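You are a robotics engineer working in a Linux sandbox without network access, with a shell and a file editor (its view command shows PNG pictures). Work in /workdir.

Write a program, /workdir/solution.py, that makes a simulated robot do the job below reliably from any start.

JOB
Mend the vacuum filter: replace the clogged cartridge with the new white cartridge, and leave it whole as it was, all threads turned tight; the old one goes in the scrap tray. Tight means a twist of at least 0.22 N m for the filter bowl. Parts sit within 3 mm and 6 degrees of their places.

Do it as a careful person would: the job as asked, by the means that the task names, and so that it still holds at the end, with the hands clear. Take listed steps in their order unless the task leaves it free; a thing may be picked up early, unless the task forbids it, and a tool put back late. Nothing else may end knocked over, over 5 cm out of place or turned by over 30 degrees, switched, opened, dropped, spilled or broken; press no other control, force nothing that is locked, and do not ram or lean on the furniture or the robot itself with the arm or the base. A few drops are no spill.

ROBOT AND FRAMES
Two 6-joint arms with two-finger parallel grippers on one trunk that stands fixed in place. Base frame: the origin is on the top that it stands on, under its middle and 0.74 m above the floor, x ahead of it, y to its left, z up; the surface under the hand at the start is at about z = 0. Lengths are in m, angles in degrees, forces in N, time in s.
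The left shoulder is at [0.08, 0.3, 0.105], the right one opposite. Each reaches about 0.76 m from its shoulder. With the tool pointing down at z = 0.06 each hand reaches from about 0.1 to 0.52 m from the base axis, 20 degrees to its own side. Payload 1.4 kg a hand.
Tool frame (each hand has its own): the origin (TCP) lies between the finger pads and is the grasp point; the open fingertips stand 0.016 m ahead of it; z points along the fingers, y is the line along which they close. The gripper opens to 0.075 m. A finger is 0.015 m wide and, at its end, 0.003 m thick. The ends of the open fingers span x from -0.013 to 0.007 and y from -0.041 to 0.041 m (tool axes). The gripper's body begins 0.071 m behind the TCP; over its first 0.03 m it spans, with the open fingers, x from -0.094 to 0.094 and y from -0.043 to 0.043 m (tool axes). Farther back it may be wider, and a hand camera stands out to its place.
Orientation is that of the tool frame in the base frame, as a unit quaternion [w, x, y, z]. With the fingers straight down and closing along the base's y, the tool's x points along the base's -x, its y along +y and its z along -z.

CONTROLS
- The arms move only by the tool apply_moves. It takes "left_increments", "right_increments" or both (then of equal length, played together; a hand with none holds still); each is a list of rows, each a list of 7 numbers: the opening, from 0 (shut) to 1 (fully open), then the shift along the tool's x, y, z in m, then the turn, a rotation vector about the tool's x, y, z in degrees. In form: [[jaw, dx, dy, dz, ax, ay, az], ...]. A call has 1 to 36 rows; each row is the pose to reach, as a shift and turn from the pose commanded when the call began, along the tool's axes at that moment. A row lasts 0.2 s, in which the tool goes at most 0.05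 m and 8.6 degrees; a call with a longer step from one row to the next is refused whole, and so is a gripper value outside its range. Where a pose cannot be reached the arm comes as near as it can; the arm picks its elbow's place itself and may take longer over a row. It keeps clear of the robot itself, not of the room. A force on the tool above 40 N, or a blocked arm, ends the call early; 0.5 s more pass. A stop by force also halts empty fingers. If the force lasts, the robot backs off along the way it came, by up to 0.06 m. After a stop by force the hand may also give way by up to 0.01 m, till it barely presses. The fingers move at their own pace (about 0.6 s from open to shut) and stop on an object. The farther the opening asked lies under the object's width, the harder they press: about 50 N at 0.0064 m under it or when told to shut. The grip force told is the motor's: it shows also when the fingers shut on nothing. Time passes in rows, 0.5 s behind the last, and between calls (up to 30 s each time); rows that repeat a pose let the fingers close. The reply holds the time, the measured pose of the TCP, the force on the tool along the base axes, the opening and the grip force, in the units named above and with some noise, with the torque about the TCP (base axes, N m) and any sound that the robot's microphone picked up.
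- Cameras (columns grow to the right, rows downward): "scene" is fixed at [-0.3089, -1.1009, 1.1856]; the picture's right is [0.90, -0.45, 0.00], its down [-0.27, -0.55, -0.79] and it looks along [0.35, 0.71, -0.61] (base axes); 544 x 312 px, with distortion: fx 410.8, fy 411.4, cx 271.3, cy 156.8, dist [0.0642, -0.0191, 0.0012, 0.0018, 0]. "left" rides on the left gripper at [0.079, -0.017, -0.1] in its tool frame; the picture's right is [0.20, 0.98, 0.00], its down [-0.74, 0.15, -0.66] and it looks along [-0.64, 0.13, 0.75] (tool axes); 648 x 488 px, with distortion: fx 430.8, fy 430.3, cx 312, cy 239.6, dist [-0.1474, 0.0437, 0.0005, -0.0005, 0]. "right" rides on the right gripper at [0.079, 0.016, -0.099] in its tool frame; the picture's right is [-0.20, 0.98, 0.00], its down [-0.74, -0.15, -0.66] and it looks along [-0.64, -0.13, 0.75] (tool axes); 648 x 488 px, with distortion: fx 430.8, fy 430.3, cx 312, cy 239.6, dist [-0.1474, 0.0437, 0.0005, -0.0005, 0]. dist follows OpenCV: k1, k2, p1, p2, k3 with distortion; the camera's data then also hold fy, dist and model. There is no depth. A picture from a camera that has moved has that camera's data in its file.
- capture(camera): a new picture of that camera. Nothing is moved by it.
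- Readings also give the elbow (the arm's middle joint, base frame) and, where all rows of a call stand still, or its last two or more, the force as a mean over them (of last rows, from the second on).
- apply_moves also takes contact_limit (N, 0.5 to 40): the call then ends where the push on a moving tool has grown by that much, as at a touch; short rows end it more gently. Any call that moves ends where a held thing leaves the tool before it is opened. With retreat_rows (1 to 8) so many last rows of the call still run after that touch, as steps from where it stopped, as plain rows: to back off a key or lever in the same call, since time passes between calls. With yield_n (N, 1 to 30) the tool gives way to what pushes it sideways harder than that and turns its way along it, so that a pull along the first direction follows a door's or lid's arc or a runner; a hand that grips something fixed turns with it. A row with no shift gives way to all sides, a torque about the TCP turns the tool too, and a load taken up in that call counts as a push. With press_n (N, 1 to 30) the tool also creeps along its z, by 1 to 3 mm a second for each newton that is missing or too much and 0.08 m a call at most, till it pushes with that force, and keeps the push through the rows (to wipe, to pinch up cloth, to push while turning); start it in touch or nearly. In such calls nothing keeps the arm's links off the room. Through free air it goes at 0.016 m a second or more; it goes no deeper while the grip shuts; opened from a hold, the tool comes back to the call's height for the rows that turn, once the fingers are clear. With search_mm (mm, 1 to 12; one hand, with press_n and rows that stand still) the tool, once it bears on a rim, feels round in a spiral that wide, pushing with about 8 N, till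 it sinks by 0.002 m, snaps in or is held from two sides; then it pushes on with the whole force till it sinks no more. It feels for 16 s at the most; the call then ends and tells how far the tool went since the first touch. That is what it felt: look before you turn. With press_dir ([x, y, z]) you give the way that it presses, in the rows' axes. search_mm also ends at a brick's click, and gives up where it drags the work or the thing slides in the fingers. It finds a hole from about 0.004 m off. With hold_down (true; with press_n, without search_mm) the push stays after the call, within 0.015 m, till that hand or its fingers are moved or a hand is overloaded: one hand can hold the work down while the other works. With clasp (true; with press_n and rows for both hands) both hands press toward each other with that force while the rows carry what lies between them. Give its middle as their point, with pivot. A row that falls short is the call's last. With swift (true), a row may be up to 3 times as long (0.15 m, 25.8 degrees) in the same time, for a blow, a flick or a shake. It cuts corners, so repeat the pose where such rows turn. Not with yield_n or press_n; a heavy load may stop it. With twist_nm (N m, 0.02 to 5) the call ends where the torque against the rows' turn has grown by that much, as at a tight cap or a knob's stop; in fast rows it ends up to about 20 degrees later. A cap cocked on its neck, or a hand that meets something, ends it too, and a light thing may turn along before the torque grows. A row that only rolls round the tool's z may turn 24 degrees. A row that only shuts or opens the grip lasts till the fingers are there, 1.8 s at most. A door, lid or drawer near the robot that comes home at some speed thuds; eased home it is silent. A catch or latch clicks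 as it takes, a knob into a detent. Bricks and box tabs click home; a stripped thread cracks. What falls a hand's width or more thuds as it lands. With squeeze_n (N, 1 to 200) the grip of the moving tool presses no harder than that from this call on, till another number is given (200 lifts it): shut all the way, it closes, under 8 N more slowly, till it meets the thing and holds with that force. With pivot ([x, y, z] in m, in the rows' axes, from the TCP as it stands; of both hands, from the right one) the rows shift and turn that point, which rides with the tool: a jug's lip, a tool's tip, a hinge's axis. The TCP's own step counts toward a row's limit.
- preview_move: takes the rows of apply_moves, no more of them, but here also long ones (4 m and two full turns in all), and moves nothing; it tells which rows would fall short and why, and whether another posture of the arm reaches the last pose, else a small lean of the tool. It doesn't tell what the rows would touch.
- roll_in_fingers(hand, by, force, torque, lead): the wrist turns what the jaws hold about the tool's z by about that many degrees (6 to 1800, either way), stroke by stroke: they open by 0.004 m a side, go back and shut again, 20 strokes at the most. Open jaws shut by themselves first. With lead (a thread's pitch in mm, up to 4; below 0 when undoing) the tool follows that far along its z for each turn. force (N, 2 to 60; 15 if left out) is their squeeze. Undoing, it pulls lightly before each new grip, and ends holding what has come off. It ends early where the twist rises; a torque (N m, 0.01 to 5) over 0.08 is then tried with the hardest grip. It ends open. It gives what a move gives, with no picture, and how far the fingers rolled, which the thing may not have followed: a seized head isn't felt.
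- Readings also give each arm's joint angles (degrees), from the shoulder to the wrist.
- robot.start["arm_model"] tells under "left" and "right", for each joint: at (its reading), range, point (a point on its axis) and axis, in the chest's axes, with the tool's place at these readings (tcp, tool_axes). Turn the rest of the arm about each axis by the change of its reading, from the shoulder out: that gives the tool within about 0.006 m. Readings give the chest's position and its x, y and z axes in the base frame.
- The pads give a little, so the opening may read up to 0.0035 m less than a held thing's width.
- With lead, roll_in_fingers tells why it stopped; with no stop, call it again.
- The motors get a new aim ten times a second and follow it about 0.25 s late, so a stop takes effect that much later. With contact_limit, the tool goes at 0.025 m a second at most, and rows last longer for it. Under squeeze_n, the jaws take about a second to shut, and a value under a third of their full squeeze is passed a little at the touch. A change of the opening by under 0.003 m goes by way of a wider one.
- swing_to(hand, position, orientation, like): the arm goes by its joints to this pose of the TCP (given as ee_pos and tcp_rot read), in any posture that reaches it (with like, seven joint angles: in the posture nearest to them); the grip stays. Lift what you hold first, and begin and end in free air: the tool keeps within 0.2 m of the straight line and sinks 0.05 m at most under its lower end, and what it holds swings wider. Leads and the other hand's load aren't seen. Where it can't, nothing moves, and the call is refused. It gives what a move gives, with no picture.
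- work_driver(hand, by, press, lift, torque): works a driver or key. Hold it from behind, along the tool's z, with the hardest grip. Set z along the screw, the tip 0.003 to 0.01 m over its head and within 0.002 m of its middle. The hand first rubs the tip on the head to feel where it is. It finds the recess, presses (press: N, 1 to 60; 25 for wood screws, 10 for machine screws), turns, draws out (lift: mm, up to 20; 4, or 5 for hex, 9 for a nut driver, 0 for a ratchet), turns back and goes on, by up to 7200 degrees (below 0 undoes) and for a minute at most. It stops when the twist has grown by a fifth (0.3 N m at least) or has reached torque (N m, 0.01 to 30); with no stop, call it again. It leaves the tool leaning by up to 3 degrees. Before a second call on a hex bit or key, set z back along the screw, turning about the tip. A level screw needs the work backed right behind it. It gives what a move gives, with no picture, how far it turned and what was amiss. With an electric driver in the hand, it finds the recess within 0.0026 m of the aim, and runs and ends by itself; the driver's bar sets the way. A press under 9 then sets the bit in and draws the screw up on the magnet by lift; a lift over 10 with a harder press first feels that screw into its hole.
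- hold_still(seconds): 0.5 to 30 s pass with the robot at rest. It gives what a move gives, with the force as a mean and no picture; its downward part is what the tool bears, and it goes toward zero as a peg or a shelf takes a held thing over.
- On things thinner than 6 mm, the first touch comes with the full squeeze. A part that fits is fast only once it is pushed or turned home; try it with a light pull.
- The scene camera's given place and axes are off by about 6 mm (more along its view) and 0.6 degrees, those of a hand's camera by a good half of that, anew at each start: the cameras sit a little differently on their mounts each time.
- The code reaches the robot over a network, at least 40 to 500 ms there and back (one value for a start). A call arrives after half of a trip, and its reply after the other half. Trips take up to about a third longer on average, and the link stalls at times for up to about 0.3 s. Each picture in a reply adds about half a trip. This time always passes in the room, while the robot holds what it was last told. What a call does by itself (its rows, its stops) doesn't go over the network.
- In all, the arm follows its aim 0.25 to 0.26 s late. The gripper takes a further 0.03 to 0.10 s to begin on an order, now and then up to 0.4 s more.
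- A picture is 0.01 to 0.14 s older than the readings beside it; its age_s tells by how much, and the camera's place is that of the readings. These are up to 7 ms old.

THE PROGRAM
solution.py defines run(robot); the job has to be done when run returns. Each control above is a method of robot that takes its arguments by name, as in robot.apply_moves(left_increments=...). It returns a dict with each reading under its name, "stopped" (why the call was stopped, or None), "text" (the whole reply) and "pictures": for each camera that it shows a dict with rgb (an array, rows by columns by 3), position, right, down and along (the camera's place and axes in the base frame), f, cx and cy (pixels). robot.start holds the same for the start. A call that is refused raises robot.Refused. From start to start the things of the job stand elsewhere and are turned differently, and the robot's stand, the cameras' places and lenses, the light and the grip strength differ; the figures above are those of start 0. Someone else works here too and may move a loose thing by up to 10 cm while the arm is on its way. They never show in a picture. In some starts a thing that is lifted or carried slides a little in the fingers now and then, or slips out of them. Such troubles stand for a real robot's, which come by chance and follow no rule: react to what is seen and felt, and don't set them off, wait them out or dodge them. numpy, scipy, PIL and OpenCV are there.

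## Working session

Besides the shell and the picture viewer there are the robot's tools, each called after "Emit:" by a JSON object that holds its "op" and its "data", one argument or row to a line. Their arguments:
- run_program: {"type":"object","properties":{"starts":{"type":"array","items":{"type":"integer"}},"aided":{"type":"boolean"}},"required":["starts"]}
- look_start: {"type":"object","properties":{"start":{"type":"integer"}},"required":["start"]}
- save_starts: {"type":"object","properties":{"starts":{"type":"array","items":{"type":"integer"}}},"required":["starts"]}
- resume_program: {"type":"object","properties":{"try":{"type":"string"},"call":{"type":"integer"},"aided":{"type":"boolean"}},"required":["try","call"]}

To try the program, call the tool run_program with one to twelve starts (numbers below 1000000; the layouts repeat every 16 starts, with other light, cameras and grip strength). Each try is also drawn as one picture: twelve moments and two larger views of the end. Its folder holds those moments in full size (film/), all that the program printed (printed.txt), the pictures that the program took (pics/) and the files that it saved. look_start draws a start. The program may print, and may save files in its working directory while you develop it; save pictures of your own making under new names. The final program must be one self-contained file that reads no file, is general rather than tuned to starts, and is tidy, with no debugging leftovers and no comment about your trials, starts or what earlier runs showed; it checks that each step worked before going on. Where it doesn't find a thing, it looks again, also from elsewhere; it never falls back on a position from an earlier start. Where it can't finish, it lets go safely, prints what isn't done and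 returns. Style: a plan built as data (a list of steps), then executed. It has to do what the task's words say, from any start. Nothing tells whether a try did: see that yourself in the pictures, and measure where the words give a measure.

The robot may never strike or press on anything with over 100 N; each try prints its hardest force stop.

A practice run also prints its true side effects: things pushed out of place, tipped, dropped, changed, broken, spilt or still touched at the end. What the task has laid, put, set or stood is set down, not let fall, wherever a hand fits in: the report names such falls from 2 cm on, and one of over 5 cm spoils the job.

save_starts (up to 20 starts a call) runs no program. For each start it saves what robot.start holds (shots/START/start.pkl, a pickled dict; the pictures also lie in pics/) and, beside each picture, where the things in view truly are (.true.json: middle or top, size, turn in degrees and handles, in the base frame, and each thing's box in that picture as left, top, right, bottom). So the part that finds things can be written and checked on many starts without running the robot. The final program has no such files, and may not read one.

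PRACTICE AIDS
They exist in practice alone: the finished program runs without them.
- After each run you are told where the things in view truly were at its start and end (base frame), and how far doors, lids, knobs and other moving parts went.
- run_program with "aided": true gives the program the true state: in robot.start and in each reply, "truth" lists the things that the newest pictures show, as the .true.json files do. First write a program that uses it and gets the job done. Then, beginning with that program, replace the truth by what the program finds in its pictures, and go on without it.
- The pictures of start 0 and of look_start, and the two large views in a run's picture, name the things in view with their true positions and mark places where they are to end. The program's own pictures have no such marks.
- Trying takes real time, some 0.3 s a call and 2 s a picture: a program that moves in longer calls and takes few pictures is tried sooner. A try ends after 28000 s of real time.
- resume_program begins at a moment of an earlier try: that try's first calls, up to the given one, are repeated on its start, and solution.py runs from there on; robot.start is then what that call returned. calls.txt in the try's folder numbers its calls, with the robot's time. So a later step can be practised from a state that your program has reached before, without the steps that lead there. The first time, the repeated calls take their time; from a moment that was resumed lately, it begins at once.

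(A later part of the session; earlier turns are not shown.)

```bash
cd /workdir; cat src/20_vision.py src/25_arm.py
```

```text
# --------------------------------------------------------------------------------------------------------- vision

Match = namedtuple("Match", "pose share count")


def merit_of(match):
    return match.share * match.count


def ramp(values, low, high):
    return np.clip((values - low) / (high - low), 0, 1).astype(np.float32)


def camera_pose(shot):
    return pose(nearest_rotation(np.array([shot["right"], shot["down"], shot["along"]], float).T), shot["position"])


class Picture:
    """A picture, its colours weighed against the green of the bench, and where its camera is taken to be."""

    def __init__(self, shot, camera):
        self.camera = camera
        self.focus = np.array([shot["f"], shot.get("fy", shot["f"])], float)
        self.middle = np.array([shot["cx"], shot["cy"]], float)
        self.distortion = np.array(shot.get("dist", np.zeros(5)), float)
        rgb = cv2.GaussianBlur(np.asarray(shot["rgb"], np.float32), (0, 0), 0.7) + 4
        red, green, blue = cv2.split(np.log(cv2.GaussianBlur(rgb, (0, 0), 0.8)))
        hue, warmth = green - (red + blue) / 2, red - blue
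        bench = (hue > 0.08) & (hue < 0.3) & (abs(warmth) < 0.4) & (rgb[..., 1] > 60)
        if bench.sum() < 200:
            raise Trouble("the bench is not in the picture")
        hue, warmth = hue / np.median(hue[bench]), warmth - np.median(warmth[bench])
        red, green, blue = cv2.split(rgb / np.median(rgb[bench], axis=0) * np.float32([0.96, 1.08, 0.96]))
        light = (red + green + blue) / 3
        plain = ramp(abs(warmth), 0.45, 0.25)
        grey = plain * ramp(hue, 0.65, 0.4) * ramp(hue, -1.5, -0.8)
        near = np.ones((5, 5), np.uint8)
        self.maps = {"light": light, "green": (green - (red + blue) / 2) / 0.12,
                     "blue": (blue - red) / 0.8, "red": (red - green) / 0.7,
                     "filled": cv2.morphologyEx(light, cv2.MORPH_CLOSE, cv2.getStructuringElement(cv2.MORPH_ELLIPSE, (25, 25)))}
        self.classes = {"bench": plain * ramp(hue, 0.6, 0.8) * ramp(light, 0.3, 0.45),
                        "grey": grey,
                        "haze": plain * ramp(hue, 0.85, 0.7) * ramp(light, 0.55, 0.7),
                        "dark": plain * ramp(light, 0.75, 0.55),
                        "pale": cv2.dilate(grey * ramp(light, 0.6, 0.85), near),
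                        "blue": cv2.dilate(ramp(warmth, -0.4, -0.7), near),
                        "red": ramp(warmth, 0.4, 0.7) * ramp(hue, -0.8, -1.6),
                        "brown": cv2.dilate(ramp(warmth, 0.4, 0.7) * ramp(hue, -0.5, 0.2), near)}
        self.hidden = np.zeros_like(light)

    def project(self, points):
        """Pixels of points that are given in the camera's frame."""
        flat = points[..., :2] / np.maximum(points[..., 2:], 1e-3)
        x, y = flat[..., :1], flat[..., 1:]
        k1, k2, p1, p2, k3 = self.distortion
        r2 = np.minimum(x * x + y * y, 1.5)
        skew = np.concatenate([2 * p1 * x * y + p2 * 2 * x * x + p2 * r2, 2 * p2 * x * y + p1 * 2 * y * y + p1 * r2], -1)
        return (flat * (1 + r2 * (k1 + r2 * (k2 + r2 * k3))) + np.clip(skew, -0.1, 0.1)) * self.focus + self.middle

    def pixels(self, points):
        return self.project(carried(inv(self.camera), points))

    @staticmethod
    def read(image, pixels):
        """The image's values at these pixels, NaN outside it."""
        flat = np.clip(pixels, -1e4, 1e4).reshape(-1, 2).astype(np.float32)
        rows = np.resize(flat, (len(flat) // 1000 + 1, 1000, 2))
        values = cv2.remap(image, rows, None, cv2.INTER_LINEAR, borderMode=cv2.BORDER_CONSTANT, borderValue=np.nan)
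        return values.ravel()[:len(flat)].reshape(pixels.shape[:-1])

    def share(self, colour, points):
        """How much of a colour class shows at these points (base frame); NaN where they are out of sight."""
        pixels = self.pixels(points)
        return np.where(self.read(self.hidden, pixels) < 0.5, self.read(self.classes[colour], pixels), np.nan)

    def outline(self, view, corners):
        """Points along a convex part's outline, their pixels and the outward normals there."""
        inside = carried(view, corners)
        flat = inside[:, :2] / np.maximum(inside[:, 2:], 1e-3) * self.focus
        hull = cv2.convexHull(flat.astype(np.float32), returnPoints=False)[:, 0]
        hull = np.r_[hull, hull[0]]
        length = np.r_[0, np.cumsum(norm(np.diff(flat[hull], axis=0), axis=1))]
        count = int(np.clip(length[-1] / 4, 16, 300))
        at = (np.arange(count) + 0.5) * length[-1] / count
        points = np.column_stack([np.interp(at, length, column) for column in corners[hull].T])
        pixels = self.project(carried(view, points))
        along = np.roll(pixels, -1, axis=0) - np.roll(pixels, 1, axis=0)
        return points, pixels, along[:, ::-1] * [1, -1] / np.maximum(norm(along, axis=1, keepdims=True), 1e-9)

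    def cover(self, view, parts, margin=0):
        """A mask of where the parts show."""
        mask = np.zeros(self.hidden.shape, np.uint8)
        for part in parts:
            pixels = np.clip(self.outline(view, part.corners)[1], -3000, 3000)
            cv2.fillPoly(mask, [np.round(pixels * 8).astype(np.int32)], 1, shift=3)
        return cv2.dilate(mask, np.ones((2 * margin + 1,) * 2, np.uint8)).astype(np.float32)

    def nearest_edges(self, pixels, normals, cues, reach):
        """How far out along each normal the cues' edge lies; NaN where there is none."""
        at = np.arange(-reach - 1.5, reach + 1.6, 0.5)
        sideways = normals[:, ::-1] * [1.2, -1.2]
        grid = (pixels[:, None] + normals[:, None] * at[:, None])[None] + np.array([-1, 0, 1])[:, None, None, None] \
            * sideways[None, :, None]
        strength = 0
        for channel, step in cues:
            profile = self.read(self.maps[channel], grid).mean(axis=0)
            strength = np.maximum(strength, np.nan_to_num(profile[:, 4:] - profile[:, :-4]) / step)
        at, before, peak, after = at[3:-3], strength[:, :-2], strength[:, 1:-1], strength[:, 2:]
        merit = np.sqrt(peak) * (peak > 1) * (peak >= before) * (peak >= after) / (1 + (at / reach) ** 2)
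        best = np.arange(len(pixels)), merit.argmax(axis=1)
        shift = 0.25 * (before[best] - after[best]) / np.minimum(before[best] - 2 * peak[best] + after[best], -1e-6)
        return np.where(merit[best] > 0, at[best[1]] + shift, np.nan)

    def edge_points(self, view, parts, reach, masked):
        """Outline points that should be in sight, with their pixels, normals and distances to the picture's edges."""
        cover = self.cover(view, parts)
        rows = []
        for part in (part for part in parts if part.cues):
            points, pixels, normals = self.outline(view, part.corners)
            keep = self.read(self.hidden * masked, pixels + 3 * normals) + self.read(self.hidden * masked, pixels) < 0.1
            if part.seen == "clear":
                keep &= self.read(cover, pixels + 2 * normals) + self.read(cover, pixels + 4 * normals) < 0.4
            elif part.seen != "all":
                lower = ((self.project(carried(view, points - 0.002 * UP)) - pixels) * normals).sum(axis=1)
                keep &= lower > 1.5 if part.seen == "near" else lower < -1.5
            points, pixels, normals = points[keep], pixels[keep], normals[keep]
            rows.append((points, pixels, normals, self.nearest_edges(pixels, normals, part.cues, reach)))
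        return [np.concatenate(column) for column in zip(*rows)]

    def fit(self, parts, guess, doubt, reach=12, masked=True):
        """Move a shape from its guessed pose (base frame) till its outline lies on the picture's edges.

        `doubt` holds how far the guess may be off: three shifts and three turns, along the shape's own axes.
        """
        start, change = inv(self.camera) @ guess, np.zeros(6)

        def view_at(values):
            return start @ pose(turn(values[3:]), values[:3])

        for reach in np.maximum(reach * np.array([1, 0.8, 0.55, 0.35, 0.25, 0.15, 0.1, 0.1]), 2.5).round():
            points, pixels, normals, offsets = self.edge_points(view_at(change), parts, reach, masked)
            found = np.isfinite(offsets)
            if found.sum() < 12:
                return Match(guess, 0.0, 0)
            points, normals, edges = points[found], normals[found], (pixels + normals * offsets[:, None])[found]

            def misses(values):
                return ((self.project(carried(view_at(values), points)) - edges) * normals).sum(axis=1)

            for scale in (0.5 * reach, 0.3 * reach, 0.2 * reach):
                miss = misses(change)
                slopes = np.column_stack([(misses(change + step) - miss) / 1e-5 for step in np.eye(6) * 1e-5])
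                weights = 1 / (1 + (miss / scale) ** 2) / (3 * scale) ** 2
                change -= np.linalg.solve(slopes.T * weights @ slopes + np.diag(1 / np.square(doubt)),
                                          slopes.T * weights @ miss + change / np.square(doubt))
        good = int((abs(misses(change)) < 1.2).sum())
        return Match(self.camera @ view_at(change), good / len(found), good)

    def likeness(self, shape, frames, places):
        """How well the colours at a shape's probes agree with it, for one pose shifted to each of many places."""
        score = 1.0
        for colour, probes in shape.probes:
            shown = self.share(colour, places[:, None] + carried(frames, probes))
            score = score * (0.05 + np.nansum(shown, axis=1) / (0.5 * len(probes) + 0.5 * np.isfinite(shown).sum(axis=1)))
        return score ** (1 / len(shape.probes))

    def candidates(self, shape, attitudes, near=None, within=1.0, most=4):
        """The likeliest poses of a shape that rests on the bench in one of the given attitudes."""
        x, y = np.meshgrid(np.arange(0.0, 0.62, 0.004), np.arange(-0.6, 0.7, 0.004))
        places = np.c_[x.ravel(), y.ravel(), np.zeros(x.size)]
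        if near is not None:
            places = places[norm(places[:, :2] - near[:2], axis=1) < within]
        places = places[self.share("bench", places + UP * min(shape.radius, 0.02)) < 0.7]
        if not len(places):
            return []
        scores = np.array([self.likeness(shape, attitude, places) for attitude in attitudes])
        found = []
        while len(found) < most and scores.max() > 0.3:
            which, where = np.unravel_index(scores.argmax(), scores.shape)
            found.append(pose(position=places[where]) @ attitudes[which])
            scores[:, norm(places - places[where], axis=1) < 0.02] = 0
        return found

    def find(self, shape, attitudes, near=None, within=1.0):
        """The match of a shape that rests on the bench, or None."""
        doubt = [0.01, 0.01, 0.01, 3 * DEG, 3 * DEG, 8 * DEG if len(shape.yaws) > 1 else 1e-4]
        matches = [self.fit(shape.parts, guess, doubt, 16) for guess in self.candidates(shape, attitudes, near, within)]
        matches = [match for match in matches if match.share > 0.6 and match.count > 30
                   and self.likeness(shape, match.pose, np.zeros((1, 3)))[0] > 0.48]
        return max(matches, key=merit_of, default=None)


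# ------------------------------------------------------------------------------------------------------------ arm

FULL_OPENING = 0.075
TRAVEL_Z = 0.155
CROSSBAR_ROW = 0.84
FINGER_ROOM = 0.018
SQUEEZE_N = 30
Load = namedtuple("Load", "shape grip")


class Arm:
    """One arm. Its poses are the readings, put right by what its camera has shown."""

    def __init__(self, robot, side, seen):
        self.robot, self.side, self.seen = robot, side, seen
        model = robot.start["arm_model"][side]
        chest = pose(np.array(robot.start["chest axes"], float).T, robot.start["chest position"])
        moving = np.ptp(model["range"], axis=1) > 0
        self.axes = np.array([unit(chest[:3, :3] @ axis) for axis in np.array(model["axis"])[moving]])
        self.points = carried(chest, np.array(model["point"])[moving])
        self.limits = (np.array(model["range"]) - np.array(model["at"])[:, None])[moving].T * DEG
        self.rest = chest @ pose(nearest_rotation(np.array(model["tool_axes"]).T), model["tcp"])
        self.take(robot.start)
        self.jaw = min(1.0, self.opening / FULL_OPENING)
        self.given_mount = inv(self.measured) @ camera_pose(robot.start["pictures"][side])
        self.mount, self.mount_merit = self.given_mount, 0
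        self.slant, self.lift, self.offset = np.zeros(3), 0.0, np.zeros(3)
        self.load = None

    def take(self, reply):
        w, x, y, z = reply[f"{self.side}_tcp_rot"]
        self.measured = pose(Rotation.from_quat([x, y, z, w]).as_matrix(), reply[f"{self.side}_ee_pos"])
        self.opening = float(reply[f"{self.side}_grip_width"])
        self.force = np.array(reply[f"{self.side}_wrist_force"], float)
        self.torque = np.array(reply[f"{self.side}_torque"], float)

    @property
    def tool(self):
        rotation = turn(self.heading(self.measured) @ self.slant) @ self.measured[:3, :3]
        return pose(rotation, self.measured[:3, 3] + self.lift * UP + rotation @ self.offset)

    def as_read(self, tool):
        """What the readings will be when the tool is at a pose."""
        position = tool[:3, 3] - self.lift * UP - tool[:3, :3] @ self.offset
        return pose(turn(self.heading(pose(position=position)) @ -self.slant) @ tool[:3, :3], position)

    def heading(self, tool):
        x, y, _ = tool[:3, 3] - self.points[0]
        return turn(np.arctan2(y, x) * UP)

    def place_of(self, tool):
        """A pose as seen from the arm's foot: bearing, distance, height, lean (sideways, inward) and roll."""
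        x, y, _ = tool[:3, 3] - self.points[0]
        bearing = np.arctan2(y, x)
        local = turn(-bearing * UP) @ tool[:3, :3]
        lean = swing(-UP, local[:, 2])
        return np.r_[bearing, np.hypot(x, y), tool[2, 3], lean[:2], turn_of(turn(-lean) @ local @ DOWN)[2]]

    def pose_at(self, place):
        heading = turn(place[0] * UP)
        return pose(heading @ turn([*place[3:5], 0]) @ turn(place[5] * UP) @ DOWN,
                    heading @ [place[1], 0, place[2]] + self.points[0] * [1, 1, 0])

    def posture(self, position, roll=0.0, lean=0.0):
        """The pose at a position with the fingers down, leaning outward and rolled from the arm's heading."""
        return self.pose_at([*self.place_of(pose(DOWN, position))[:3], 0, -lean, roll])

    def wrist_at(self, tool, margin=2 * DEG):
        """Points along the wrist with the tool at a pose; None if the joints do not get there with room to spare."""
        target = self.as_read(tool)
        place, joints = self.place_of(target), np.zeros(len(self.axes))
        joints[0], joints[-1] = place[0] * self.axes[0, 2], place[5] * self.axes[-1, 2]
        for _ in range(25):
            frame, axes, points = np.eye(4), [], []
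            for axis, point, angle in zip(self.axes, self.points, joints):
                axes.append(frame[:3, :3] @ axis)
                points.append(carried(frame, point))
                rotation = turn(axis * angle)
                frame = frame @ pose(rotation, point - rotation @ point)
            frame = frame @ self.rest
            miss = np.r_[(target - frame)[:3, 3], 0.2 * turn_of(target[:3, :3] @ frame[:3, :3].T)]
            if norm(miss) < 3e-4:
                motor = points[-2] + np.outer([-0.04, 0.0, 0.03], axes[-2])
                return np.vstack([points[-3], motor, points[-1], points[-1] - 0.04 * axes[-1]])
            slopes = np.c_[np.cross(axes, frame[:3, 3] - points), 0.2 * np.array(axes)].T
            step = np.linalg.solve(slopes.T @ slopes + 1e-4 * np.eye(len(joints)), slopes.T @ miss)
            joints = np.clip(joints + step / max(1, norm(step) / 0.6), self.limits[0] + margin, self.limits[1] - margin)
        return None

    def reaches(self, tool, margin=2 * DEG):
        return self.wrist_at(tool, margin) is not None

    def row(self, origin, target):
        change = inv(origin) @ target
        return [float(value) for value in (self.jaw, *change[:3, 3], *(turn_of(change) / DEG))]

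    def keeps_clear(self, tool):
        """Whether the robot's preview has the hand clear of the robot itself, even a little nearer to the arm's foot."""
        nearer = self.as_read(self.pose_at(self.place_of(tool) - [0, 0.008, 0, 0, 0, 0]))
        reply = self.robot.preview_move(**{f"{self.side}_increments": [self.row(self.measured, nearer)]})
        return "no clear posture" not in reply["text"] or "other arm" in reply["text"]

    def play(self, poses, **options):
        """Run through poses, one a row. Returns why the robot stopped early, if it did."""
        origin, poses = self.measured, [self.as_read(each) for each in poses]
        while poses:
            rows = []
            while poses and len(rows) < 36 and norm(turn_of(inv(origin) @ poses[0])) < 170 * DEG:
                last = poses.pop(0)
                rows.append(self.row(origin, last))
            try:
                reply = self.robot.apply_moves(**{f"{self.side}_increments": rows}, **options)
            except self.robot.Refused as refusal:
                raise Trouble(f"a move was refused: {refusal}") from refusal
            self.take(reply)
            if self.load is not None and (self.opening < 2 * self.load.shape.radius - 0.006
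                                          or "left the tool" in (reply["stopped"] or "")):
                raise Trouble(f"the {self.unload().name} has slipped out of the fingers")
            if reply["stopped"]:
                return reply["stopped"]
            origin = last
        return None

    def move(self, target, step=0.02, turn_step=7 * DEG, **options):
        """Go to a pose, swinging round the arm's foot."""
        start, end = self.place_of(self.tool), self.place_of(target)
        span = end - start
        length = norm([span[0] * max(start[1], end[1]), span[1], span[2]])
        angle = np.hypot(span[0] + span[5], norm(span[3:5]) + abs(span[0]) * norm(start[3:5]))
        count = int(np.ceil(max(length / step, angle / turn_step, 0.1)))
        paces = np.r_[0.4, np.ones(count - 1), 0.6] if count > 2 else np.ones(count)
        return self.play([self.pose_at(start + span * share) for share in np.cumsum(paces) / paces.sum()], **options)

    def go(self, target, within=0.003, step=0.02, **options):
        """Move through free air till the pose is reached."""
        for _ in range(4):
            miss = inv(self.tool) @ target
            distance = norm(miss[:3, 3]) + 0.04 * norm(turn_of(miss))
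            if distance < within:
                return
            aim = target if distance > 0.003 else self.tool @ pose(turn(turn_of(miss)), 0.6 * miss[:3, 3])
            stopped = self.move(aim, step, **options)
            if stopped:
                raise Trouble(f"the {self.side} hand was stopped on its way: {stopped}")

    def eased(self, tool, most_lean, pivot=None):
        """The pose, leant outward about a point no farther than the arm needs in order to reach it."""
        pivot = tool[:3, 3] if pivot is None else pivot
        across = np.cross(unit((pivot - self.points[0]) * [1, 1, 0]), UP)
        for lean in np.arange(0, most_lean + 1e-6, DEG):
            leaning = pose(turn(across * lean), pivot - turn(across * lean) @ pivot) @ tool
            if self.reaches(leaning, DEG):
                return leaning
        raise Trouble(f"the {self.side} arm does not reach that far")

    def over(self, target):
        """The pose at travelling height over another one."""
        place = self.place_of(target)
        return self.eased(self.pose_at([place[0], place[1], TRAVEL_Z, 0, 0, place[5]]), 45 * DEG)

    def rise(self):
        if self.tool[2, 3] < TRAVEL_Z - 0.008:
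            self.go(self.over(self.tool), 0.008)

    def travel(self, target, within=0.003):
        """Go up, across and down to a pose."""
        if norm((target - self.tool)[:2, 3]) > 0.015 or norm(turn_of(inv(self.tool) @ target)) > 20 * DEG:
            self.rise()
            if target[2, 3] < TRAVEL_Z - 0.015:
                self.go(self.over(target), 0.01)
        self.go(target, within)

    def set_jaw(self, opening, **options):
        self.jaw = min(1.0, opening / FULL_OPENING)
        self.play([self.tool], **options)

    def unload(self):
        """Note where the load has left the hand. Returns its shape."""
        (shape, grip), self.load = self.load, None
        self.seen[shape.name] = Placed(shape, self.tool @ grip)
        return shape

    def viewpoint(self, point):
        """A pose at travelling height from which the camera sees a point clear of the fingers."""
        for ahead, lean, roll in product((0.5, 0.3), range(0, 31, 6), (0, 35, -35, 70, -70, 100, -100)):
            sight = np.array([-ahead, -self.mount[1, 3] * 4, 1.0])
            tool = self.posture([point[0], point[1], TRAVEL_Z], roll * DEG, lean * DEG)
            for _ in range(5):
                eye, ray = (tool @ self.mount)[:3, 3], tool[:3, :3] @ sight
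                miss = point - eye - ray * (point[2] - eye[2]) / ray[2]
                tool = self.posture(tool[:3, 3] + 0.8 * miss, roll * DEG, lean * DEG)
            if norm(miss) < 0.015 and self.place_of(tool)[1] > 0.11 and self.reaches(tool):
                return tool
        return None

    def look(self):
        """Take a picture; find in it the camera's seat by the fingers, or how the load sits in them."""
        shot = self.robot.capture(camera=self.side)["pictures"][self.side]
        self.measured = camera_pose(shot) @ inv(self.given_mount)
        picture, fingers = Picture(shot, self.given_mount), finger_parts(self.opening)
        picture.hidden[int(CROSSBAR_ROW * len(picture.hidden)):] = 1
        if self.load is None:
            match = picture.fit(fingers, np.eye(4), [0.004] * 3 + [0.6 * DEG] * 3, 25)
            if merit_of(match) > self.mount_merit:
                self.mount, self.mount_merit = inv(match.pose) @ self.given_mount, merit_of(match)
        picture.camera = self.tool @ self.mount
        picture.hidden = np.maximum(picture.hidden, picture.cover(inv(self.mount), fingers, 3))
        if self.load is not None:
            self.measure_load(picture)
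            picture.hidden = np.maximum(picture.hidden,
                                        picture.cover(inv(self.mount) @ self.load.grip, self.load.shape.parts, 3))
        return picture

    def measure_load(self, picture):
        """Find how the load sits in the fingers, in which it may have slid down."""
        shape, grip = self.load
        doubt = [0.004, 0.0007, 0.004, 1 * DEG, 4 * DEG, 1e-4]
        best = max((picture.fit(shape.held or shape.parts, raised(self.tool @ grip, -slide), doubt, 12, masked=False)
                    for slide in (0.0, 0.005, 0.01, 0.015)), key=merit_of)
        if best.share > 0.3:
            self.load = Load(shape, inv(self.tool) @ best.pose)

    def level(self, picture, found):
        """Put the readings right by a shape that is known to rest on the bench. Returns its pose."""
        tcp = self.tool[:3, 3]
        rotation = turn(swing(found[:3, 2], UP))
        change = pose(rotation, tcp - rotation @ tcp)
        lift = -(change @ found)[2, 3]
        self.slant = self.slant + self.heading(self.tool).T @ turn_of(rotation)
        self.lift += lift
        picture.camera = raised(change, lift) @ picture.camera
        return raised(change, lift) @ found

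    def holding(self, grip, foot, roll):
        """The tool's pose that has a shape, gripped so, upright on a point."""
        plumb = self.posture(foot, roll)
        rotation = turn(swing((plumb @ grip)[:3, 2], UP)) @ plumb[:3, :3]
        return pose(rotation, foot - rotation @ grip[:3, 3])

    def lower(self, target, force, slack=0.003):
        """Go to a pose gently; a touch on the way ends it. Tells whether the pose was reached."""
        for _ in range(3):
            if not self.move(target, 0.004, contact_limit=force) or norm((target - self.tool)[:3, 3]) < slack:
                return True
        return False

    def shut_on(self, shape, grip):
        self.set_jaw(0, squeeze_n=SQUEEZE_N)
        if abs(self.opening - 2 * shape.radius + 0.0015) > 0.004:
            self.set_jaw(2 * shape.radius + FINGER_ROOM)
            raise Trouble(f"the fingers did not close on the {shape.name}")
        self.load = Load(shape, grip)

    def let_go(self):
        self.set_jaw(2 * self.unload().radius + FINGER_ROOM)
```

```bash
cd /workdir; cat src/30_lookout.py src/40_handling.py
```

```text
# -------------------------------------------------------------------------------------------------------- looking

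LOOKOUTS = [(0.28, 0.16), (0.24, 0.0), (0.27, 0.34), (0.38, 0.05), (0.17, 0.12), (0.3, -0.15), (0.15, -0.08),
            (0.4, 0.25), (0.42, -0.12), (0.2, -0.25), (0.2, 0.42), (0.16, 0.24)]


class Lookout:
    """Finds the things with the hands' cameras and remembers where each was last seen."""

    def __init__(self, robot):
        self.seen = {}
        self.arms = [Arm(robot, "left", self.seen), Arm(robot, "right", self.seen)]
        self.arm = self.main = self.arms[0]
        self.picture = None

    @property
    def axis(self):
        return self.seen[HEAD.name].pose[:3, 3]

    def use(self, arm):
        """Change hands; the one that has been at work goes back to its own side."""
        if arm is not self.arm:
            self.arm.rise()
            self.arm.go(self.arm.over(self.arm.pose_at([0, 0.24, 0, 0, 0, 0])), 0.01, 0.03)
            self.arm = arm

    def look_at(self, point):
        """Take a picture of a point on the bench; False if the hand cannot."""
        viewpoint = self.arm.viewpoint(np.r_[point[:2], 0.02])
        if viewpoint is not None:
            self.arm.travel(viewpoint, 0.01)
            self.picture = self.arm.look()
        return viewpoint is not None

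    def spot(self, thing):
        """Whether the last picture shows a thing on the bench, whichever way it rests."""
        for shape in RESTING[thing.name]:
            match = self.picture.find(shape, [spun(yaw * DEG) for yaw in shape.yaws])
            if match is not None:
                self.seen[thing.name] = Placed(shape, match.pose)
                return True
        return False

    def search(self, thing):
        """Find a thing on the bench, beginning where it was last seen."""
        points = list(LOOKOUTS)
        if thing.name in self.seen:
            last = self.seen[thing.name].pose[:2, 3]
            points = [last] + sorted(points, key=lambda point: norm(point - last))
        spare = [arm for arm in self.arms if arm is not self.arm and self.arm.load is None]
        for arm, point in product([self.arm] + spare, points):
            self.use(arm)
            if self.look_at(point):
                for other in (WHITE, TRAY):
                    if other is not thing and other.name not in self.seen:
                        self.spot(other)
                if self.spot(thing):
                    return self.seen[thing.name]
        raise Trouble(f"the {thing.name} is nowhere to be seen")

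    def follow(self, thing, screens=()):
        """Take a picture from here and put a thing's place and the arm's readings right by it; False if it is gone."""
        self.picture = self.arm.look()
        shape, last = self.seen[thing.name]
        doubt = [0.004, 0.004, 0.003, 1.2 * DEG, 1.2 * DEG, 2 * DEG if len(shape.yaws) > 1 else 1e-4]
        for shifts in (np.zeros((1, 3)), circle(0.006, 0, 6)):
            match = max((self.picture.fit(shape.parts + list(screens), pose(position=shift) @ last, doubt, 14)
                         for shift in shifts), key=merit_of)
            if match.share > 0.6 and match.count > 40:
                break
        else:
            match = self.picture.find(shape, [pose(last[:3, :3])], last[:3, 3], 0.03)
        if match is not None:
            self.seen[thing.name] = Placed(shape, self.arm.level(self.picture, match.pose))
        return match is not None

    def see_head(self):
        if not self.follow(HEAD, [Part(cylinder(BOWL.radius, SEAT_Z, BOWL_Z + BOWL.height))]):
            raise Trouble("the filter cannot be made out")

    def height_on_filter(self, thing):
        """How high a thing's foot was last seen on the filter; None if it is not there."""
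        foot = self.seen[thing.name].pose[:3, 3] if thing.name in self.seen else np.zeros(3)
        return foot[2] if foot[2] > 0.03 and norm((foot - self.axis)[:2]) < 0.012 else None

    def match_on_filter(self, thing, heights):
        """The best match of a thing on the filter in the last picture, or None if its colours are not there."""
        doubt = [0.001, 0.001, 0.003, 1.5 * DEG, 1.5 * DEG, 1e-4]
        match = max((self.picture.fit(thing.parts, pose(position=self.axis + height * UP), doubt, 8)
                     for height in heights), key=merit_of)
        colour, probes = thing.probes[thing is not BOWL]
        shown = np.nan_to_num(self.picture.share(colour, carried(match.pose, probes))).mean()
        return match if match.share > 0.35 and match.count > 40 and shown > 0.25 else None

    def survey(self):
        """Look at the filter and note what is on it. A cartridge under the bowl stays as it was last seen."""
        self.use(self.main)
        viewpoint = self.arm.viewpoint(self.axis + 0.02 * UP)
        if viewpoint is None:
            raise Trouble("the filter is out of reach")
        self.arm.travel(viewpoint, 0.005)
        self.see_head()
        for thing, heights in ((BOWL, (BOWL_Z, BOWL_Z + 0.006)), (CLOGGED, (SEAT_Z,)), (WHITE, (SEAT_Z,))):
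            match = self.match_on_filter(thing, heights)
            if match is not None:
                self.seen[thing.name] = Placed(thing, match.pose)
                if thing is BOWL:
                    return
            elif self.height_on_filter(thing) is not None:
                self.seen[thing.name] = Placed(thing, pose(position=self.axis))


# ------------------------------------------------------------------------------------------------------- handling

ROLLS = np.arange(-100, 101, 20) * DEG
HOVER = 0.032
SLANTED = 45 * DEG
WRIST_RADIUS = 0.05
EASY, FEASIBLE = 0.45, 1.0
# A hold is a pose of the tool and the pose of a shape in the tool frame.
Hold = namedtuple("Hold", "tool grip")


def on_side(shape):
    return len(shape.yaws) > 1


def grip_on(shape, lean=0.0):
    """Where a shape's foot lies in the tool frame when it is gripped from above, or from a side at a lean."""
    tcp = [0.01 * np.sign(lean), 0, max(shape.radius, 0.025)] if on_side(shape) else [0, 0, max(shape.height - 0.032, 0.03)]
    return inv(pose(turn([0, lean, 0]) @ DOWN, tcp))


class Handling(Lookout):
    """Picks things up from the bench and sets them down."""

    def __init__(self, robot):
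        super().__init__(robot)
        self.missed = []

    def hindrance(self, arm, shape, hold):
        """How awkward a hold is for the open hand and its arm; infinite where the arm does not get there."""
        place = arm.place_of(raised(hold.tool, shape.height + HOVER - hold.tool[2, 3]))
        wrist = arm.wrist_at(hold.tool)
        if wrist is None or not any(arm.reaches(arm.pose_at(place - [0, 0, 0, 0, lean, 0])) for lean in (0, 8 * DEG)):
            return np.inf
        others = [placed for name, placed in self.seen.items() if name != shape.name]
        if min(gap_to(placed, wrist) for placed in others) < WRIST_RADIUS:
            return np.inf
        hand = carried(hold.tool, hand_points(2 * shape.radius + FINGER_ROOM))
        gap = min(gap_to(placed, hand) for placed in others)
        low = hand[hand[:, 2] < 0.045]
        own = self.picture.cover(inv(self.picture.camera) @ hold.tool @ hold.grip, shape.parts, 3)
        free = np.where(self.picture.read(own, self.picture.pixels(low)) > 0.5, np.nan, self.picture.share("bench", low))
        under_wrist = np.nan_to_num(1 - self.picture.share("bench", wrist * [1, 1, 0])) * (wrist[:, 2] < 0.14)
        stretch = norm((wrist[0] - arm.points[0])[:2])
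        misses = sum(norm((hold.tool - tool)[:3] * [0.1, 0.1, 0.1, 1]) < 0.04 for tool in self.missed)
        return (1 - np.nan_to_num(free, nan=0.85).mean() + 40 * max(0.0, 0.012 - gap) + under_wrist.mean()
                + 0.03 * abs(place[5]) + 15 * max(0.0, stretch - 0.48) + 0.35 * misses)

    def easiest(self, arm, shape, holds, most):
        """Those of some holds that are less awkward than `most` and clear of the robot itself, the easiest first."""
        hindrances = np.array([self.hindrance(arm, shape, hold) for hold in holds])
        return (holds[i] for i in hindrances.argsort() if hindrances[i] < most and arm.keeps_clear(holds[i].tool))

    def best_grasp(self, arm, placed, lean, most):
        """An arm's easiest hold, at a lean, on a thing that rests on the bench; None if it has none."""
        shape, foot = placed.shape, placed.pose[:3, 3] * [1, 1, 0]
        if on_side(shape):
            yaw = np.arctan2(placed.pose[1, 0], placed.pose[0, 0])
            frames = [pose(position=foot) @ spun(yaw + end) for end in ((0,) if shape.name == BOWL.name else (0, np.pi))]
        else:
            frames = [arm.posture(foot, roll) @ pose(DOWN) for roll in ROLLS]
        # A leaning hand keeps its camera on the upper side, from where it sees the thing against the bench.
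        grips = [grip for grip in (grip_on(shape, lean), spun(np.pi) @ grip_on(shape, lean)) if inv(grip)[2, 0] > -0.1]
        holds = [Hold(frame @ inv(grip), grip) for frame, grip in product(frames, grips)]
        return next(self.easiest(arm, shape, holds, most), None)

    def get_round(self, thing, hold):
        """Bring the open fingers down round a thing, guided by the camera. Returns the thing's pose."""
        arm, shape = self.arm, self.seen[thing.name].shape
        self.seen[thing.name] = Placed(shape, hold.tool @ hold.grip)
        arm.set_jaw(2 * shape.radius + FINGER_ROOM)
        arm.travel(arm.eased(raised(hold.tool, shape.height + HOVER - hold.tool[2, 3]), 20 * DEG))
        for _ in range(5):
            if not self.follow(thing):
                raise Trouble(f"the {thing.name} is no longer where it was")
            found = self.seen[thing.name].pose
            target = arm.eased(found @ inv(hold.grip), 6 * DEG)
            if norm((inv(arm.tool) @ target)[:3, 3] * [1, 1, 0.6]) < 0.002:
                return found
            if arm.tool[2, 3] > shape.height + 0.016:
                arm.go(arm.eased(raised(target, shape.height + 0.02 - target[2, 3]), 12 * DEG), 0.002)
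            if not arm.lower(target, 12):
                raise Trouble(f"something is in the way of the fingers beside the {thing.name}")
        raise Trouble(f"the fingers do not get round the {thing.name}")

    def take(self, thing, hold):
        """Grip a thing and lift it. A hold that fails is noted, so that another one is preferred next time."""
        arm = self.arm
        self.missed.append(hold.tool)
        found = self.get_round(thing, hold)
        grip = inv(arm.tool) @ found
        grip[1, 3] = 0.0
        arm.shut_on(self.seen[thing.name].shape, grip)
        self.missed.clear()
        arm.go(arm.eased(raised(arm.tool, 0.04), 12 * DEG), 0.01, 0.01)
        self.picture = arm.look()

    def pick_up(self, thing, upright=True):
        """Get a thing from the bench into the main hand; it is first stood up or moved to a better place if need be."""
        for _ in range(8):
            placed, ways = self.search(thing), RESTING[thing.name]
            fallen = upright and placed.shape is not thing
            arms = sorted({self.arm, *self.arms} if self.arm is self.main else {self.arm}, key=lambda arm: arm is not self.main)
            choices = [(EASY, SLANTED, arms[0])] * fallen + list(product((EASY, FEASIBLE), (0.0, SLANTED, -SLANTED), arms))
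            for most, lean, arm in choices:
                hold = self.best_grasp(arm, placed, lean, most)
                if hold is not None:
                    break
            else:
                raise Trouble(f"the {thing.name} is out of reach")
            if arm is not self.arm:
                self.use(arm)
                continue
            self.take(thing, hold)
            if arm is self.main and not fallen and not lean:
                return
            if fallen and lean > 0:
                righted = ways[[way is placed.shape for way in ways].index(True) - 1]
                arm.load = Load(righted, arm.load.grip @ placed.shape.body @ inv(righted.body))
            self.set_aside()
            self.use(self.main)
        raise Trouble(f"the {thing.name} cannot be got hold of")

    def hover(self, rest):
        """Carry the load over the pose in which it is to rest."""
        self.arm.travel(self.arm.eased(raised(rest @ inv(self.arm.load.grip), 0.05), 20 * DEG))

    def set_down(self, rest):
        """Lower the load from over a pose till it rests there, let go and draw the hand up."""
        arm, foot = self.arm, rest[:3, 3]
        target = rest @ inv(arm.load.grip)
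        arm.go(arm.eased(raised(target, 0.018), 8 * DEG, foot), step=0.01)
        if not arm.lower(arm.eased(raised(target, -0.01), 6 * DEG, foot), 9, 0.022):
            raise Trouble(f"something is in the way under the {arm.load.shape.name}")
        clear = arm.load.shape.height + HOVER + foot[2]
        arm.let_go()
        arm.go(arm.eased(raised(arm.tool, clear - arm.tool[2, 3]), 20 * DEG), 0.008)

    def free_places(self):
        """Places that the last picture shows to be clear all round, the best first."""
        x, y = np.meshgrid(np.arange(0.17, 0.4, 0.02), np.arange(-0.15, 0.3, 0.02))
        places = np.c_[x.ravel(), y.ravel(), np.zeros(x.size)]
        for arm in {self.arm, self.main}:
            distance = norm((places - arm.points[0])[:, :2], axis=1)
            places = places[(distance > 0.19) & (distance < (0.38 if self.arm is self.main else 0.42))]
        around = np.vstack([circle(radius, 0.0, int(500 * radius)) for radius in np.arange(0.006, 0.06, 0.008)])
        taken = np.nan_to_num(1 - self.picture.share("bench", places[:, None] + around), nan=0.03).mean(axis=1)
        cost = taken + 0.02 * norm(places - self.axis, axis=1)
        for name, placed in self.seen.items():
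            if name != self.arm.load.shape.name:
                cost += 0.6 * np.maximum(0.15 - norm((places - placed.pose[:3, 3])[:, :2], axis=1), 0)
        chosen = []
        for index in cost.argsort():
            if taken[index] < 0.022 and all(norm(places[index] - other) > 0.035 for other in chosen):
                chosen.append(places[index])
        return chosen[:6]

    def set_aside(self):
        """Set the load down on a free place; a thing on its side is laid so that the main hand can stand it up."""
        arm, shape = self.arm, self.arm.load.shape
        for point in [(0.2, 0.04), (0.28, -0.04), (0.2, -0.08)] + [(0.3, 0.1), (0.28, 0.24)] * (arm is self.main):
            for place in self.free_places() if self.look_at(point) else []:
                holds = [Hold(arm.holding(arm.load.grip, place, roll), arm.load.grip) for roll in ROLLS]
                for hold in self.easiest(arm, shape, holds, EASY):
                    rest = hold.tool @ hold.grip
                    if not on_side(shape) or self.best_grasp(self.main, Placed(shape, rest), SLANTED, 0.7 * EASY):
                        self.hover(rest)
                        self.picture = arm.look()
                        return self.set_down(rest)
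        raise Trouble("there is no free place on the bench")
```

```bash
cd /workdir; cat src/50_job.py; cat dev/hooks.py dev/drop.py
```

```text
# ------------------------------------------------------------------------------------------------------------ job

STROKE = 160 * DEG
# Twists as the wrist reads them, its own friction of up to about 0.15 N m included.
TIGHT_NM, HOME_NM = 0.4, 0.6


class Job(Handling):
    """The work on the filter. Each step goes by what was last seen, so that it can be taken again."""

    felt_tight = False

    def on_axis(self, grip, height, roll=0.0):
        """The tool's pose that has a thing, gripped so, on the filter's axis with its foot at a height."""
        foot = self.axis + height * UP
        return self.arm.eased(self.arm.holding(grip, foot, roll), 12 * DEG, foot)

    def load_height(self):
        return (self.arm.tool @ self.arm.load.grip)[2, 3]

    def roll(self):
        return self.arm.place_of(self.arm.tool)[5]

    def straddle(self, thing, height):
        """Bring the open fingers down round a thing on the filter."""
        arm, grip = self.arm, grip_on(thing)
        arm.set_jaw(2 * thing.radius + FINGER_ROOM)
        arm.travel(self.on_axis(grip, height + thing.height + 0.026 - grip[2, 3]))
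        self.see_head()
        if not arm.lower(self.on_axis(grip, height), 12):
            raise Trouble(f"something is in the way of the fingers beside the {thing.name}")
        self.see_head()

    def grip_on_filter(self, thing, height, roll=0.0):
        """Shut the fingers that straddle a thing on the filter."""
        arm, grip = self.arm, grip_on(thing)
        arm.go(self.on_axis(grip, height, roll), 0.0015)
        arm.shut_on(thing, grip)
        sitting = carried(inv(arm.tool), self.axis + height * UP)
        arm.load = Load(thing, pose(DOWN, sitting * [1, 0, 1]))

    def centre_wrist(self, height):
        """Find how far the fingers stand off the wrist's axis, from where the filter seems to be at three rolls."""
        arm, rows, places = self.arm, [], []
        for roll in (0, 45, -50):
            if roll:
                arm.go(self.on_axis(grip_on(BOWL), height, roll * DEG))
                self.see_head()
            rows.append(np.c_[np.eye(2), -arm.tool[:2, :2]])
            places.append(self.axis[:2] - arm.tool[:2, :2] @ arm.offset[:2])
            if roll:
                solution = np.linalg.lstsq(np.vstack(rows), np.concatenate(places), rcond=None)[0]
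                self.seen[HEAD.name].pose[:2, 3], arm.offset[:2] = solution[:2], solution[2:]

    def lift_off(self, height):
        """Draw the load up along the filter's axis till its foot is at a height."""
        arm = self.arm
        if not arm.lower(self.on_axis(arm.load.grip, height, self.roll()), 15):
            raise Trouble(f"the {arm.load.shape.name} does not come off")

    def unscrew(self):
        """Turn the straddled bowl back, stroke by stroke, till a light pull lifts it."""
        arm, height = self.arm, BOWL_Z + 0.003
        for _ in range(14):
            self.grip_on_filter(BOWL, height, -STROKE / 2)
            arm.move(self.on_axis(arm.load.grip, height + PITCH * STROKE / (2 * np.pi), STROKE / 2), turn_step=8 * DEG)
            before = arm.tool[2, 3]
            arm.move(raised(arm.tool, 0.005), 0.003)
            if arm.tool[2, 3] - before > 0.003 and arm.force[2] > -12:
                return
            arm.let_go()
        raise Trouble("the bowl does not come free")

    def line_up(self, heights, within):
        """Bring the load down over the filter through these heights till the camera shows it on the axis."""
        arm = self.arm
        for height in heights:
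            self.see_head()
            foot = arm.tool @ arm.load.grip
            if norm((foot[:3, 3] - self.axis)[:2]) < within and tilt_of(foot) < 1.5 * DEG and foot[2, 3] < heights[0] + 0.002:
                return
            arm.move(self.on_axis(arm.load.grip, height), 0.004, contact_limit=12)

    def fit_over(self, top, rest):
        """Lower the load over the top of a spigot or boss till it rests at a height; it is lifted again if it catches."""
        arm = self.arm
        for nudge in [np.zeros(3), np.zeros(3), *circle(0.0015, 0, 4)]:
            self.line_up(top + np.array([0.007, 0.005, 0.004, 0.003]), 0.0008)
            if nudge.any():
                arm.move(pose(position=nudge) @ self.on_axis(arm.load.grip, top + 0.002), 0.004, contact_limit=9)
            arm.lower(pose(position=nudge) @ self.on_axis(arm.load.grip, rest - 0.006), 9, 0.008)
            self.see_head()
            if self.load_height() < rest + 0.0025:
                return
            arm.move(self.on_axis(arm.load.grip, top + 0.012), 0.004)
        raise Trouble(f"the {arm.load.shape.name} does not go on")

    def bring_over_filter(self, thing, height):
        self.pick_up(thing)
        self.arm.rise()
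        self.arm.travel(self.on_axis(self.arm.load.grip, height))

    def proves_tight(self):
        """Turn the held bowl on in small steps till the wrist feels the twist of a tight thread."""
        arm = self.arm
        for _ in range(16):
            arm.play([arm.tool @ spun(1.5 * DEG)] * 2)
            if arm.torque[2] > HOME_NM:
                break
        return arm.torque[2] > TIGHT_NM

    def recover(self):
        """Empty the hand safely and see how things stand."""
        self.free_hand()
        if HEAD.name in self.seen:
            self.survey()

    def free_hand(self):
        """Leave the load on the filter if it is on already, else set it aside; then draw the hand up."""
        arm = self.arm
        if arm.load is not None:
            foot = (arm.tool @ arm.load.grip)[:3, 3]
            top = SEAT_Z + WHITE.height if arm.load.shape is BOWL else SPIGOT_Z
            if norm((foot - self.axis)[:2]) < 0.008 and foot[2] < top - 0.006:
                arm.lower(self.on_axis(arm.load.grip, BOWL_Z, self.roll()), 9, 0.02)
                arm.let_go()
            else:
                self.set_aside()
        elif arm.jaw == 0:
            arm.set_jaw(arm.opening + FINGER_ROOM)
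        arm.rise()
        arm.set_jaw(FULL_OPENING)

    def set_down_here(self):
        arm = self.arm
        if arm.load is not None:
            arm.lower(raised(arm.tool, -self.load_height() - 0.005), 9)
            arm.let_go()
        arm.rise()

    def give_up(self):
        for way in (self.free_hand, self.set_down_here):
            try:
                return way()
            except Trouble as trouble:
                print(f"letting go: {trouble}")

    def find_filter(self):
        self.search(HEAD)
        self.main = min(self.arms, key=lambda arm: norm(arm.points[0] - self.axis))
        self.survey()

    def bowl_is_on(self):
        self.survey()
        return self.height_on_filter(BOWL) is not None

    def take_bowl_off(self):
        if self.height_on_filter(BOWL) is not None:
            self.straddle(BOWL, BOWL_Z + 0.003)
            self.centre_wrist(BOWL_Z + 0.003)
            self.unscrew()
            self.lift_off(SEAT_Z + WHITE.height + 0.012)
            self.set_aside()

    def bowl_is_off(self):
        return not self.bowl_is_on()

    def in_tray(self):
        """The pose in which the load is to rest in the middle of the scrap tray."""
        grip, floor = self.arm.load.grip, self.seen[TRAY.name].pose[:3, 3] * [1, 1, 0] + TRAY_FLOOR_Z * UP
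        return self.arm.holding(grip, floor, 0.0) @ grip

    def scrap_clogged(self):
        if self.height_on_filter(CLOGGED) is not None:
            self.straddle(CLOGGED, SEAT_Z)
            self.grip_on_filter(CLOGGED, SEAT_Z)
            self.lift_off(SPIGOT_Z + 0.015)
        elif self.clogged_is_scrapped():
            return
        else:
            self.pick_up(CLOGGED, upright=False)
        for _ in range(3):
            self.search(TRAY)
            self.hover(self.in_tray())
            if self.follow(TRAY):
                return self.set_down(self.in_tray())
        raise Trouble("the scrap tray is not under the hand")

    def clogged_is_scrapped(self):
        inside = np.array(list(product(np.linspace(-0.04, 0.04, 17), np.linspace(-0.04, 0.04, 17), [0.025])))
        tray = self.search(TRAY).pose
        return np.nan_to_num(1 - self.picture.share("red", carried(tray, inside))).mean() > 0.08

    def fit_white(self):
        arm = self.main
        if self.height_on_filter(WHITE) is None:
            self.bring_over_filter(WHITE, SPIGOT_Z + 0.02)
            self.fit_over(SPIGOT_Z, SEAT_Z)
        else:
            self.straddle(WHITE, SEAT_Z)
            self.grip_on_filter(WHITE, SEAT_Z)
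        arm.lower(raised(arm.tool, -0.006), 15, 0.01)
        arm.let_go()

    def white_is_seated(self):
        self.survey()
        return abs((self.height_on_filter(WHITE) or 0.0) - SEAT_Z) < 0.002

    def put_bowl_on(self):
        arm, top = self.main, SEAT_Z + WHITE.height
        if self.height_on_filter(BOWL) is None:
            self.bring_over_filter(BOWL, top + 0.012)
            self.line_up(top + np.array([0.008, 0.006, 0.005]), 0.002)
            if not arm.lower(self.on_axis(arm.load.grip, SEAT_Z + 0.014), 10):
                raise Trouble("the bowl does not go over the cartridge")
            self.fit_over(SEAT_Z, BOWL_Z + 0.006)
            arm.let_go()

    def tighten_bowl(self):
        arm, height = self.main, BOWL_Z + 0.003
        self.straddle(BOWL, height)
        if self.felt_tight and (self.height_on_filter(BOWL) or 0.0) > BOWL_Z + 0.002:
            self.felt_tight = False
            self.unscrew()
            self.lift_off(SEAT_Z + 0.012)
            self.fit_over(SEAT_Z, BOWL_Z + 0.006)
            arm.let_go()
        for _ in range(14):
            self.grip_on_filter(BOWL, height, STROKE / 2)
            target = self.on_axis(arm.load.grip, height - PITCH * STROKE / (2 * np.pi), -STROKE / 2)
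            self.felt_tight = arm.move(target, turn_step=5 * DEG, press_n=4, twist_nm=0.3) and self.proves_tight()
            arm.let_go()
            if self.felt_tight:
                return
        raise Trouble("the bowl does not get tight")

    def bowl_is_home(self):
        self.survey()
        return abs((self.height_on_filter(BOWL) or 0.0) - BOWL_Z) < 0.002


# ----------------------------------------------------------------------------------------------------------- plan

Step = namedtuple("Step", "aim action check")
ATTEMPTS = 6
PLAN = [Step("find the filter", Job.find_filter, Job.bowl_is_on),
        Step("unscrew the bowl and set it aside", Job.take_bowl_off, Job.bowl_is_off),
        Step("put the clogged cartridge in the scrap tray", Job.scrap_clogged, Job.clogged_is_scrapped),
        Step("fit the white cartridge", Job.fit_white, Job.white_is_seated),
        Step("set the bowl on its thread", Job.put_bowl_on, Job.bowl_is_on),
        Step("screw the bowl tight", Job.tighten_bowl, Job.bowl_is_home)]


def carry_out(job, step):
    for attempt in range(ATTEMPTS):
        try:
            if attempt:
                job.recover()
            step.action(job)
            if step.check(job):
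                return True
            print(f"{step.aim}: the picture does not show it done")
        except Trouble as trouble:
            print(f"{step.aim}: {trouble}")
    return False


def run(robot):
    job = Job(robot)
    for index, step in enumerate(PLAN):
        if not carry_out(job, step):
            job.give_up()
            print("Not done: " + "; ".join(left.aim for left in PLAN[index:]))
            return
    print("The filter is mended.")

# ---- development hooks
import sys, pickle, traceback
np.set_printoptions(precision=1, suppress=True, linewidth=220)
class Spy:
    def __init__(s, robot): s.r=robot; s.start=robot.start; s.Refused=robot.Refused; s.n=0; s.truth=robot.start.get('truth'); s.log=[]
    def _c(s,name,**k):
        s.n+=1; r=getattr(s.r,name)(**k)
        if r.get('truth'): s.truth=r['truth']
        return r
    def capture(s,**k): return s._c('capture',**k)
    def preview_move(s,**k):
        r=s._c('preview_move',**k)
        if 'every row' not in r['text']: print('     preview',r['text'][:150])
        return r
    def apply_moves(s,**k):
        r=s._c('apply_moves',**k); side='left' if 'left_increments' in k else 'right'; rows=k[side+'_increments']
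        ex=[l for l in r['text'].split('\n') if not l.startswith(('right','chest','left','time')) and l.strip()]
        print('  #%d %s t%.0f %dr'%(s.n,side[0],r['time'],len(rows)),'j%.2f'%rows[-1][0],np.array(rows[-1][1:4])*1000,np.array(rows[-1][4:]),{a:b for a,b in k.items() if 'incr' not in a} or '','p',np.array(r[side+'_ee_pos'])*1000,'F',r[side+'_wrist_force'],'Tz',r[side+'_torque'][2],'w%.1f'%(r[side+'_grip_width']*1000),'q4 %.0f q6 %.0f'%(r[side+'_joint angles'][4],r[side+'_joint angles'][6]),' '.join(ex)[:170])
        return r
    def __getattr__(s,name): return lambda **k: s._c(name,**k)
def _true(spy,name):
    for x in spy.truth or []:
        if name in x['name'] and 'centre' in x: return (np.array(x['centre'])*1000).astype(int).tolist(),x['yaw'],x['tilt']
_look=Arm.look; _level=Arm.level; _ml=Arm.measure_load; _fit=Picture.fit; _find=Picture.find
def look(self):
    p=_look(self); spy=self.robot
    print('  #%d look'%spy.n,self.side[0],'tool',self.tool[:3,3]*1000,*[(n[0],_true(spy,n)) for n in ('white','bowl','clog') if spy.truth and _true(spy,n)])
    spy.log.append(dict(camera=p.camera.copy(),n=spy.n,side=self.side,measured=self.measured.copy(),tool=self.tool,mount=self.mount.copy(),opening=self.opening,load=None if self.load is None else (self.load.shape.name,self.load.grip.copy(),[w is self.load.shape for w in RESTING[self.load.shape.name]].index(True)),truth=spy.truth))
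    return p
def level(self,picture,found):
    r=_level(self,picture,found)
    print('     level ->',r[:3,3]*1000,'yaw %.1f'%(turn_of(r)[2]/DEG),'slant',self.slant[:2]/DEG,'lift %.1f roll %.0f'%(self.lift*1000,self.place_of(self.tool)[5]/DEG),'last fit %.2f %d'%picture.lastfit[1:])
    self.robot.log[-1].update(found=r.copy(),slant=self.slant.copy(),lift=self.lift,fit=picture.lastfit[1:])
    return r
def fit(self,*a,**k):
    self.lastfit=_fit(self,*a,**k); self.__dict__.setdefault('fits',[]).append(self.lastfit); return self.lastfit
def ml(self,picture):
    picture.fits=[]; r=_ml(self,picture); g=self.load.grip; picture.lastfit=max(picture.fits,key=merit_of)
    print('     load',self.load.shape.name[:5],g[:3,3]*1000,turn_of(g[:3,:3]@DOWN)/DEG,'fit %.2f %d'%picture.lastfit[1:],'foot',(self.tool@g)[:3,3]*1000)
    return r
def find(self,shape,*a,**k):
    r=_find(self,shape,*a,**k)
    if r is not None: print('     found',shape.name[:6],'h%.0f'%(shape.body[2,3]*1000),r.pose[:3,3]*1000,turn_of(r.pose)/DEG,'%.2f %d'%r[1:])
    return r
Arm.look=look; Arm.level=level; Arm.measure_load=ml; Picture.fit=fit; Picture.find=find
def _wrap(cls,name,fmt):
    f=getattr(cls,name)
    def g(self,*a,**k):
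        r=f(self,*a,**k); print('    ',name,fmt(self,a,r)); return r
    setattr(cls,name,g)
_wrap(Job,'match_on_filter',lambda s,a,r:(a[0].name[:5],r and '%.2f %d z%.1f'%(r.share,r.count,r.pose[2,3]*1000)))
_wrap(Job,'best_grasp',lambda s,a,r:'%s lean %.0f most %.2f'%(a[0].side,a[2]/DEG,a[3])+(' None' if r is None else ' cost %.2f place %s'%(s.hindrance(a[0],a[1].shape,r),a[0].place_of(r[0])/[DEG,.001,.001,DEG,DEG,DEG])))
_wrap(Job,'hover',lambda s,a,r:'%s %s'%(a[0][:3,3]*1000,s.arm.place_of(s.arm.tool)/[DEG,.001,.001,DEG,DEG,DEG]))
_wrap(Job,'centre_wrist',lambda s,a,r:(s.arm.offset*1000,s.axis*1000))
_co=carry_out
def carry_out(job,step):
    print(' STEP',step.aim); return _co(job,step)
_run=run
def run(robot):
    import contextlib
    spy=Spy(robot)
    with open('log.txt','w') as f, contextlib.redirect_stdout(f):
        try: _run(spy)
        except Exception: traceback.print_exc(file=sys.stdout)
    pickle.dump(spy.log,open('log.pkl','wb'))
    T=open('log.txt').read(); print([l.split(': ')[-1][:60] for l in T.split('\n') if l and not l.startswith(' ')][-8:],'leant',T.count('leant'))

# ---- practice drops: open the fingers in mid carry
DROP_STEPS=__STEPS__
_play=Arm.play; _co2=carry_out; _st={'left':None,'rng':None}
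def carry_out(job,step):
    if _st['rng'] is None: _st['rng']=np.random.default_rng(int(np.asarray(job.arm.robot.start['pictures']['left']['rgb']).sum())+__SEED__)
    i=PLAN.index(step); _st['left']=int(_st['rng'].integers(*DROP_STEPS[i])) if i in DROP_STEPS else None; _st['job']=job
    return _co2(job,step)
def play(self,poses,**o):
    job=_st.get('job')
    if self.load is not None and _st['left'] is not None and not o:
        foot=(self.tool@self.load.grip)[:3,3]
        if norm((foot-job.axis)[:2])>.01 or foot[2]>.08:
            if len(poses)>_st['left']:
                n=_st['left']; _st['left']=None
                if n: _play(self,poses[:n])
                print('PRACTICE DROP',self.load.shape.name,(self.tool@self.load.grip)[:3,3]*1000)
                w=(self.opening+.005)/.075
                self.robot.apply_moves(**{self.side+'_increments':[[w,0,0,0,0,0,0]]})
                self.robot.apply_moves(**{self.side+'_increments':[[0,0,0,0,0,0,0]]})
                return _play(self,[self.tool])
            _st['left']-=len(poses)
    return _play(self,poses,**o)
Arm.play=play
```

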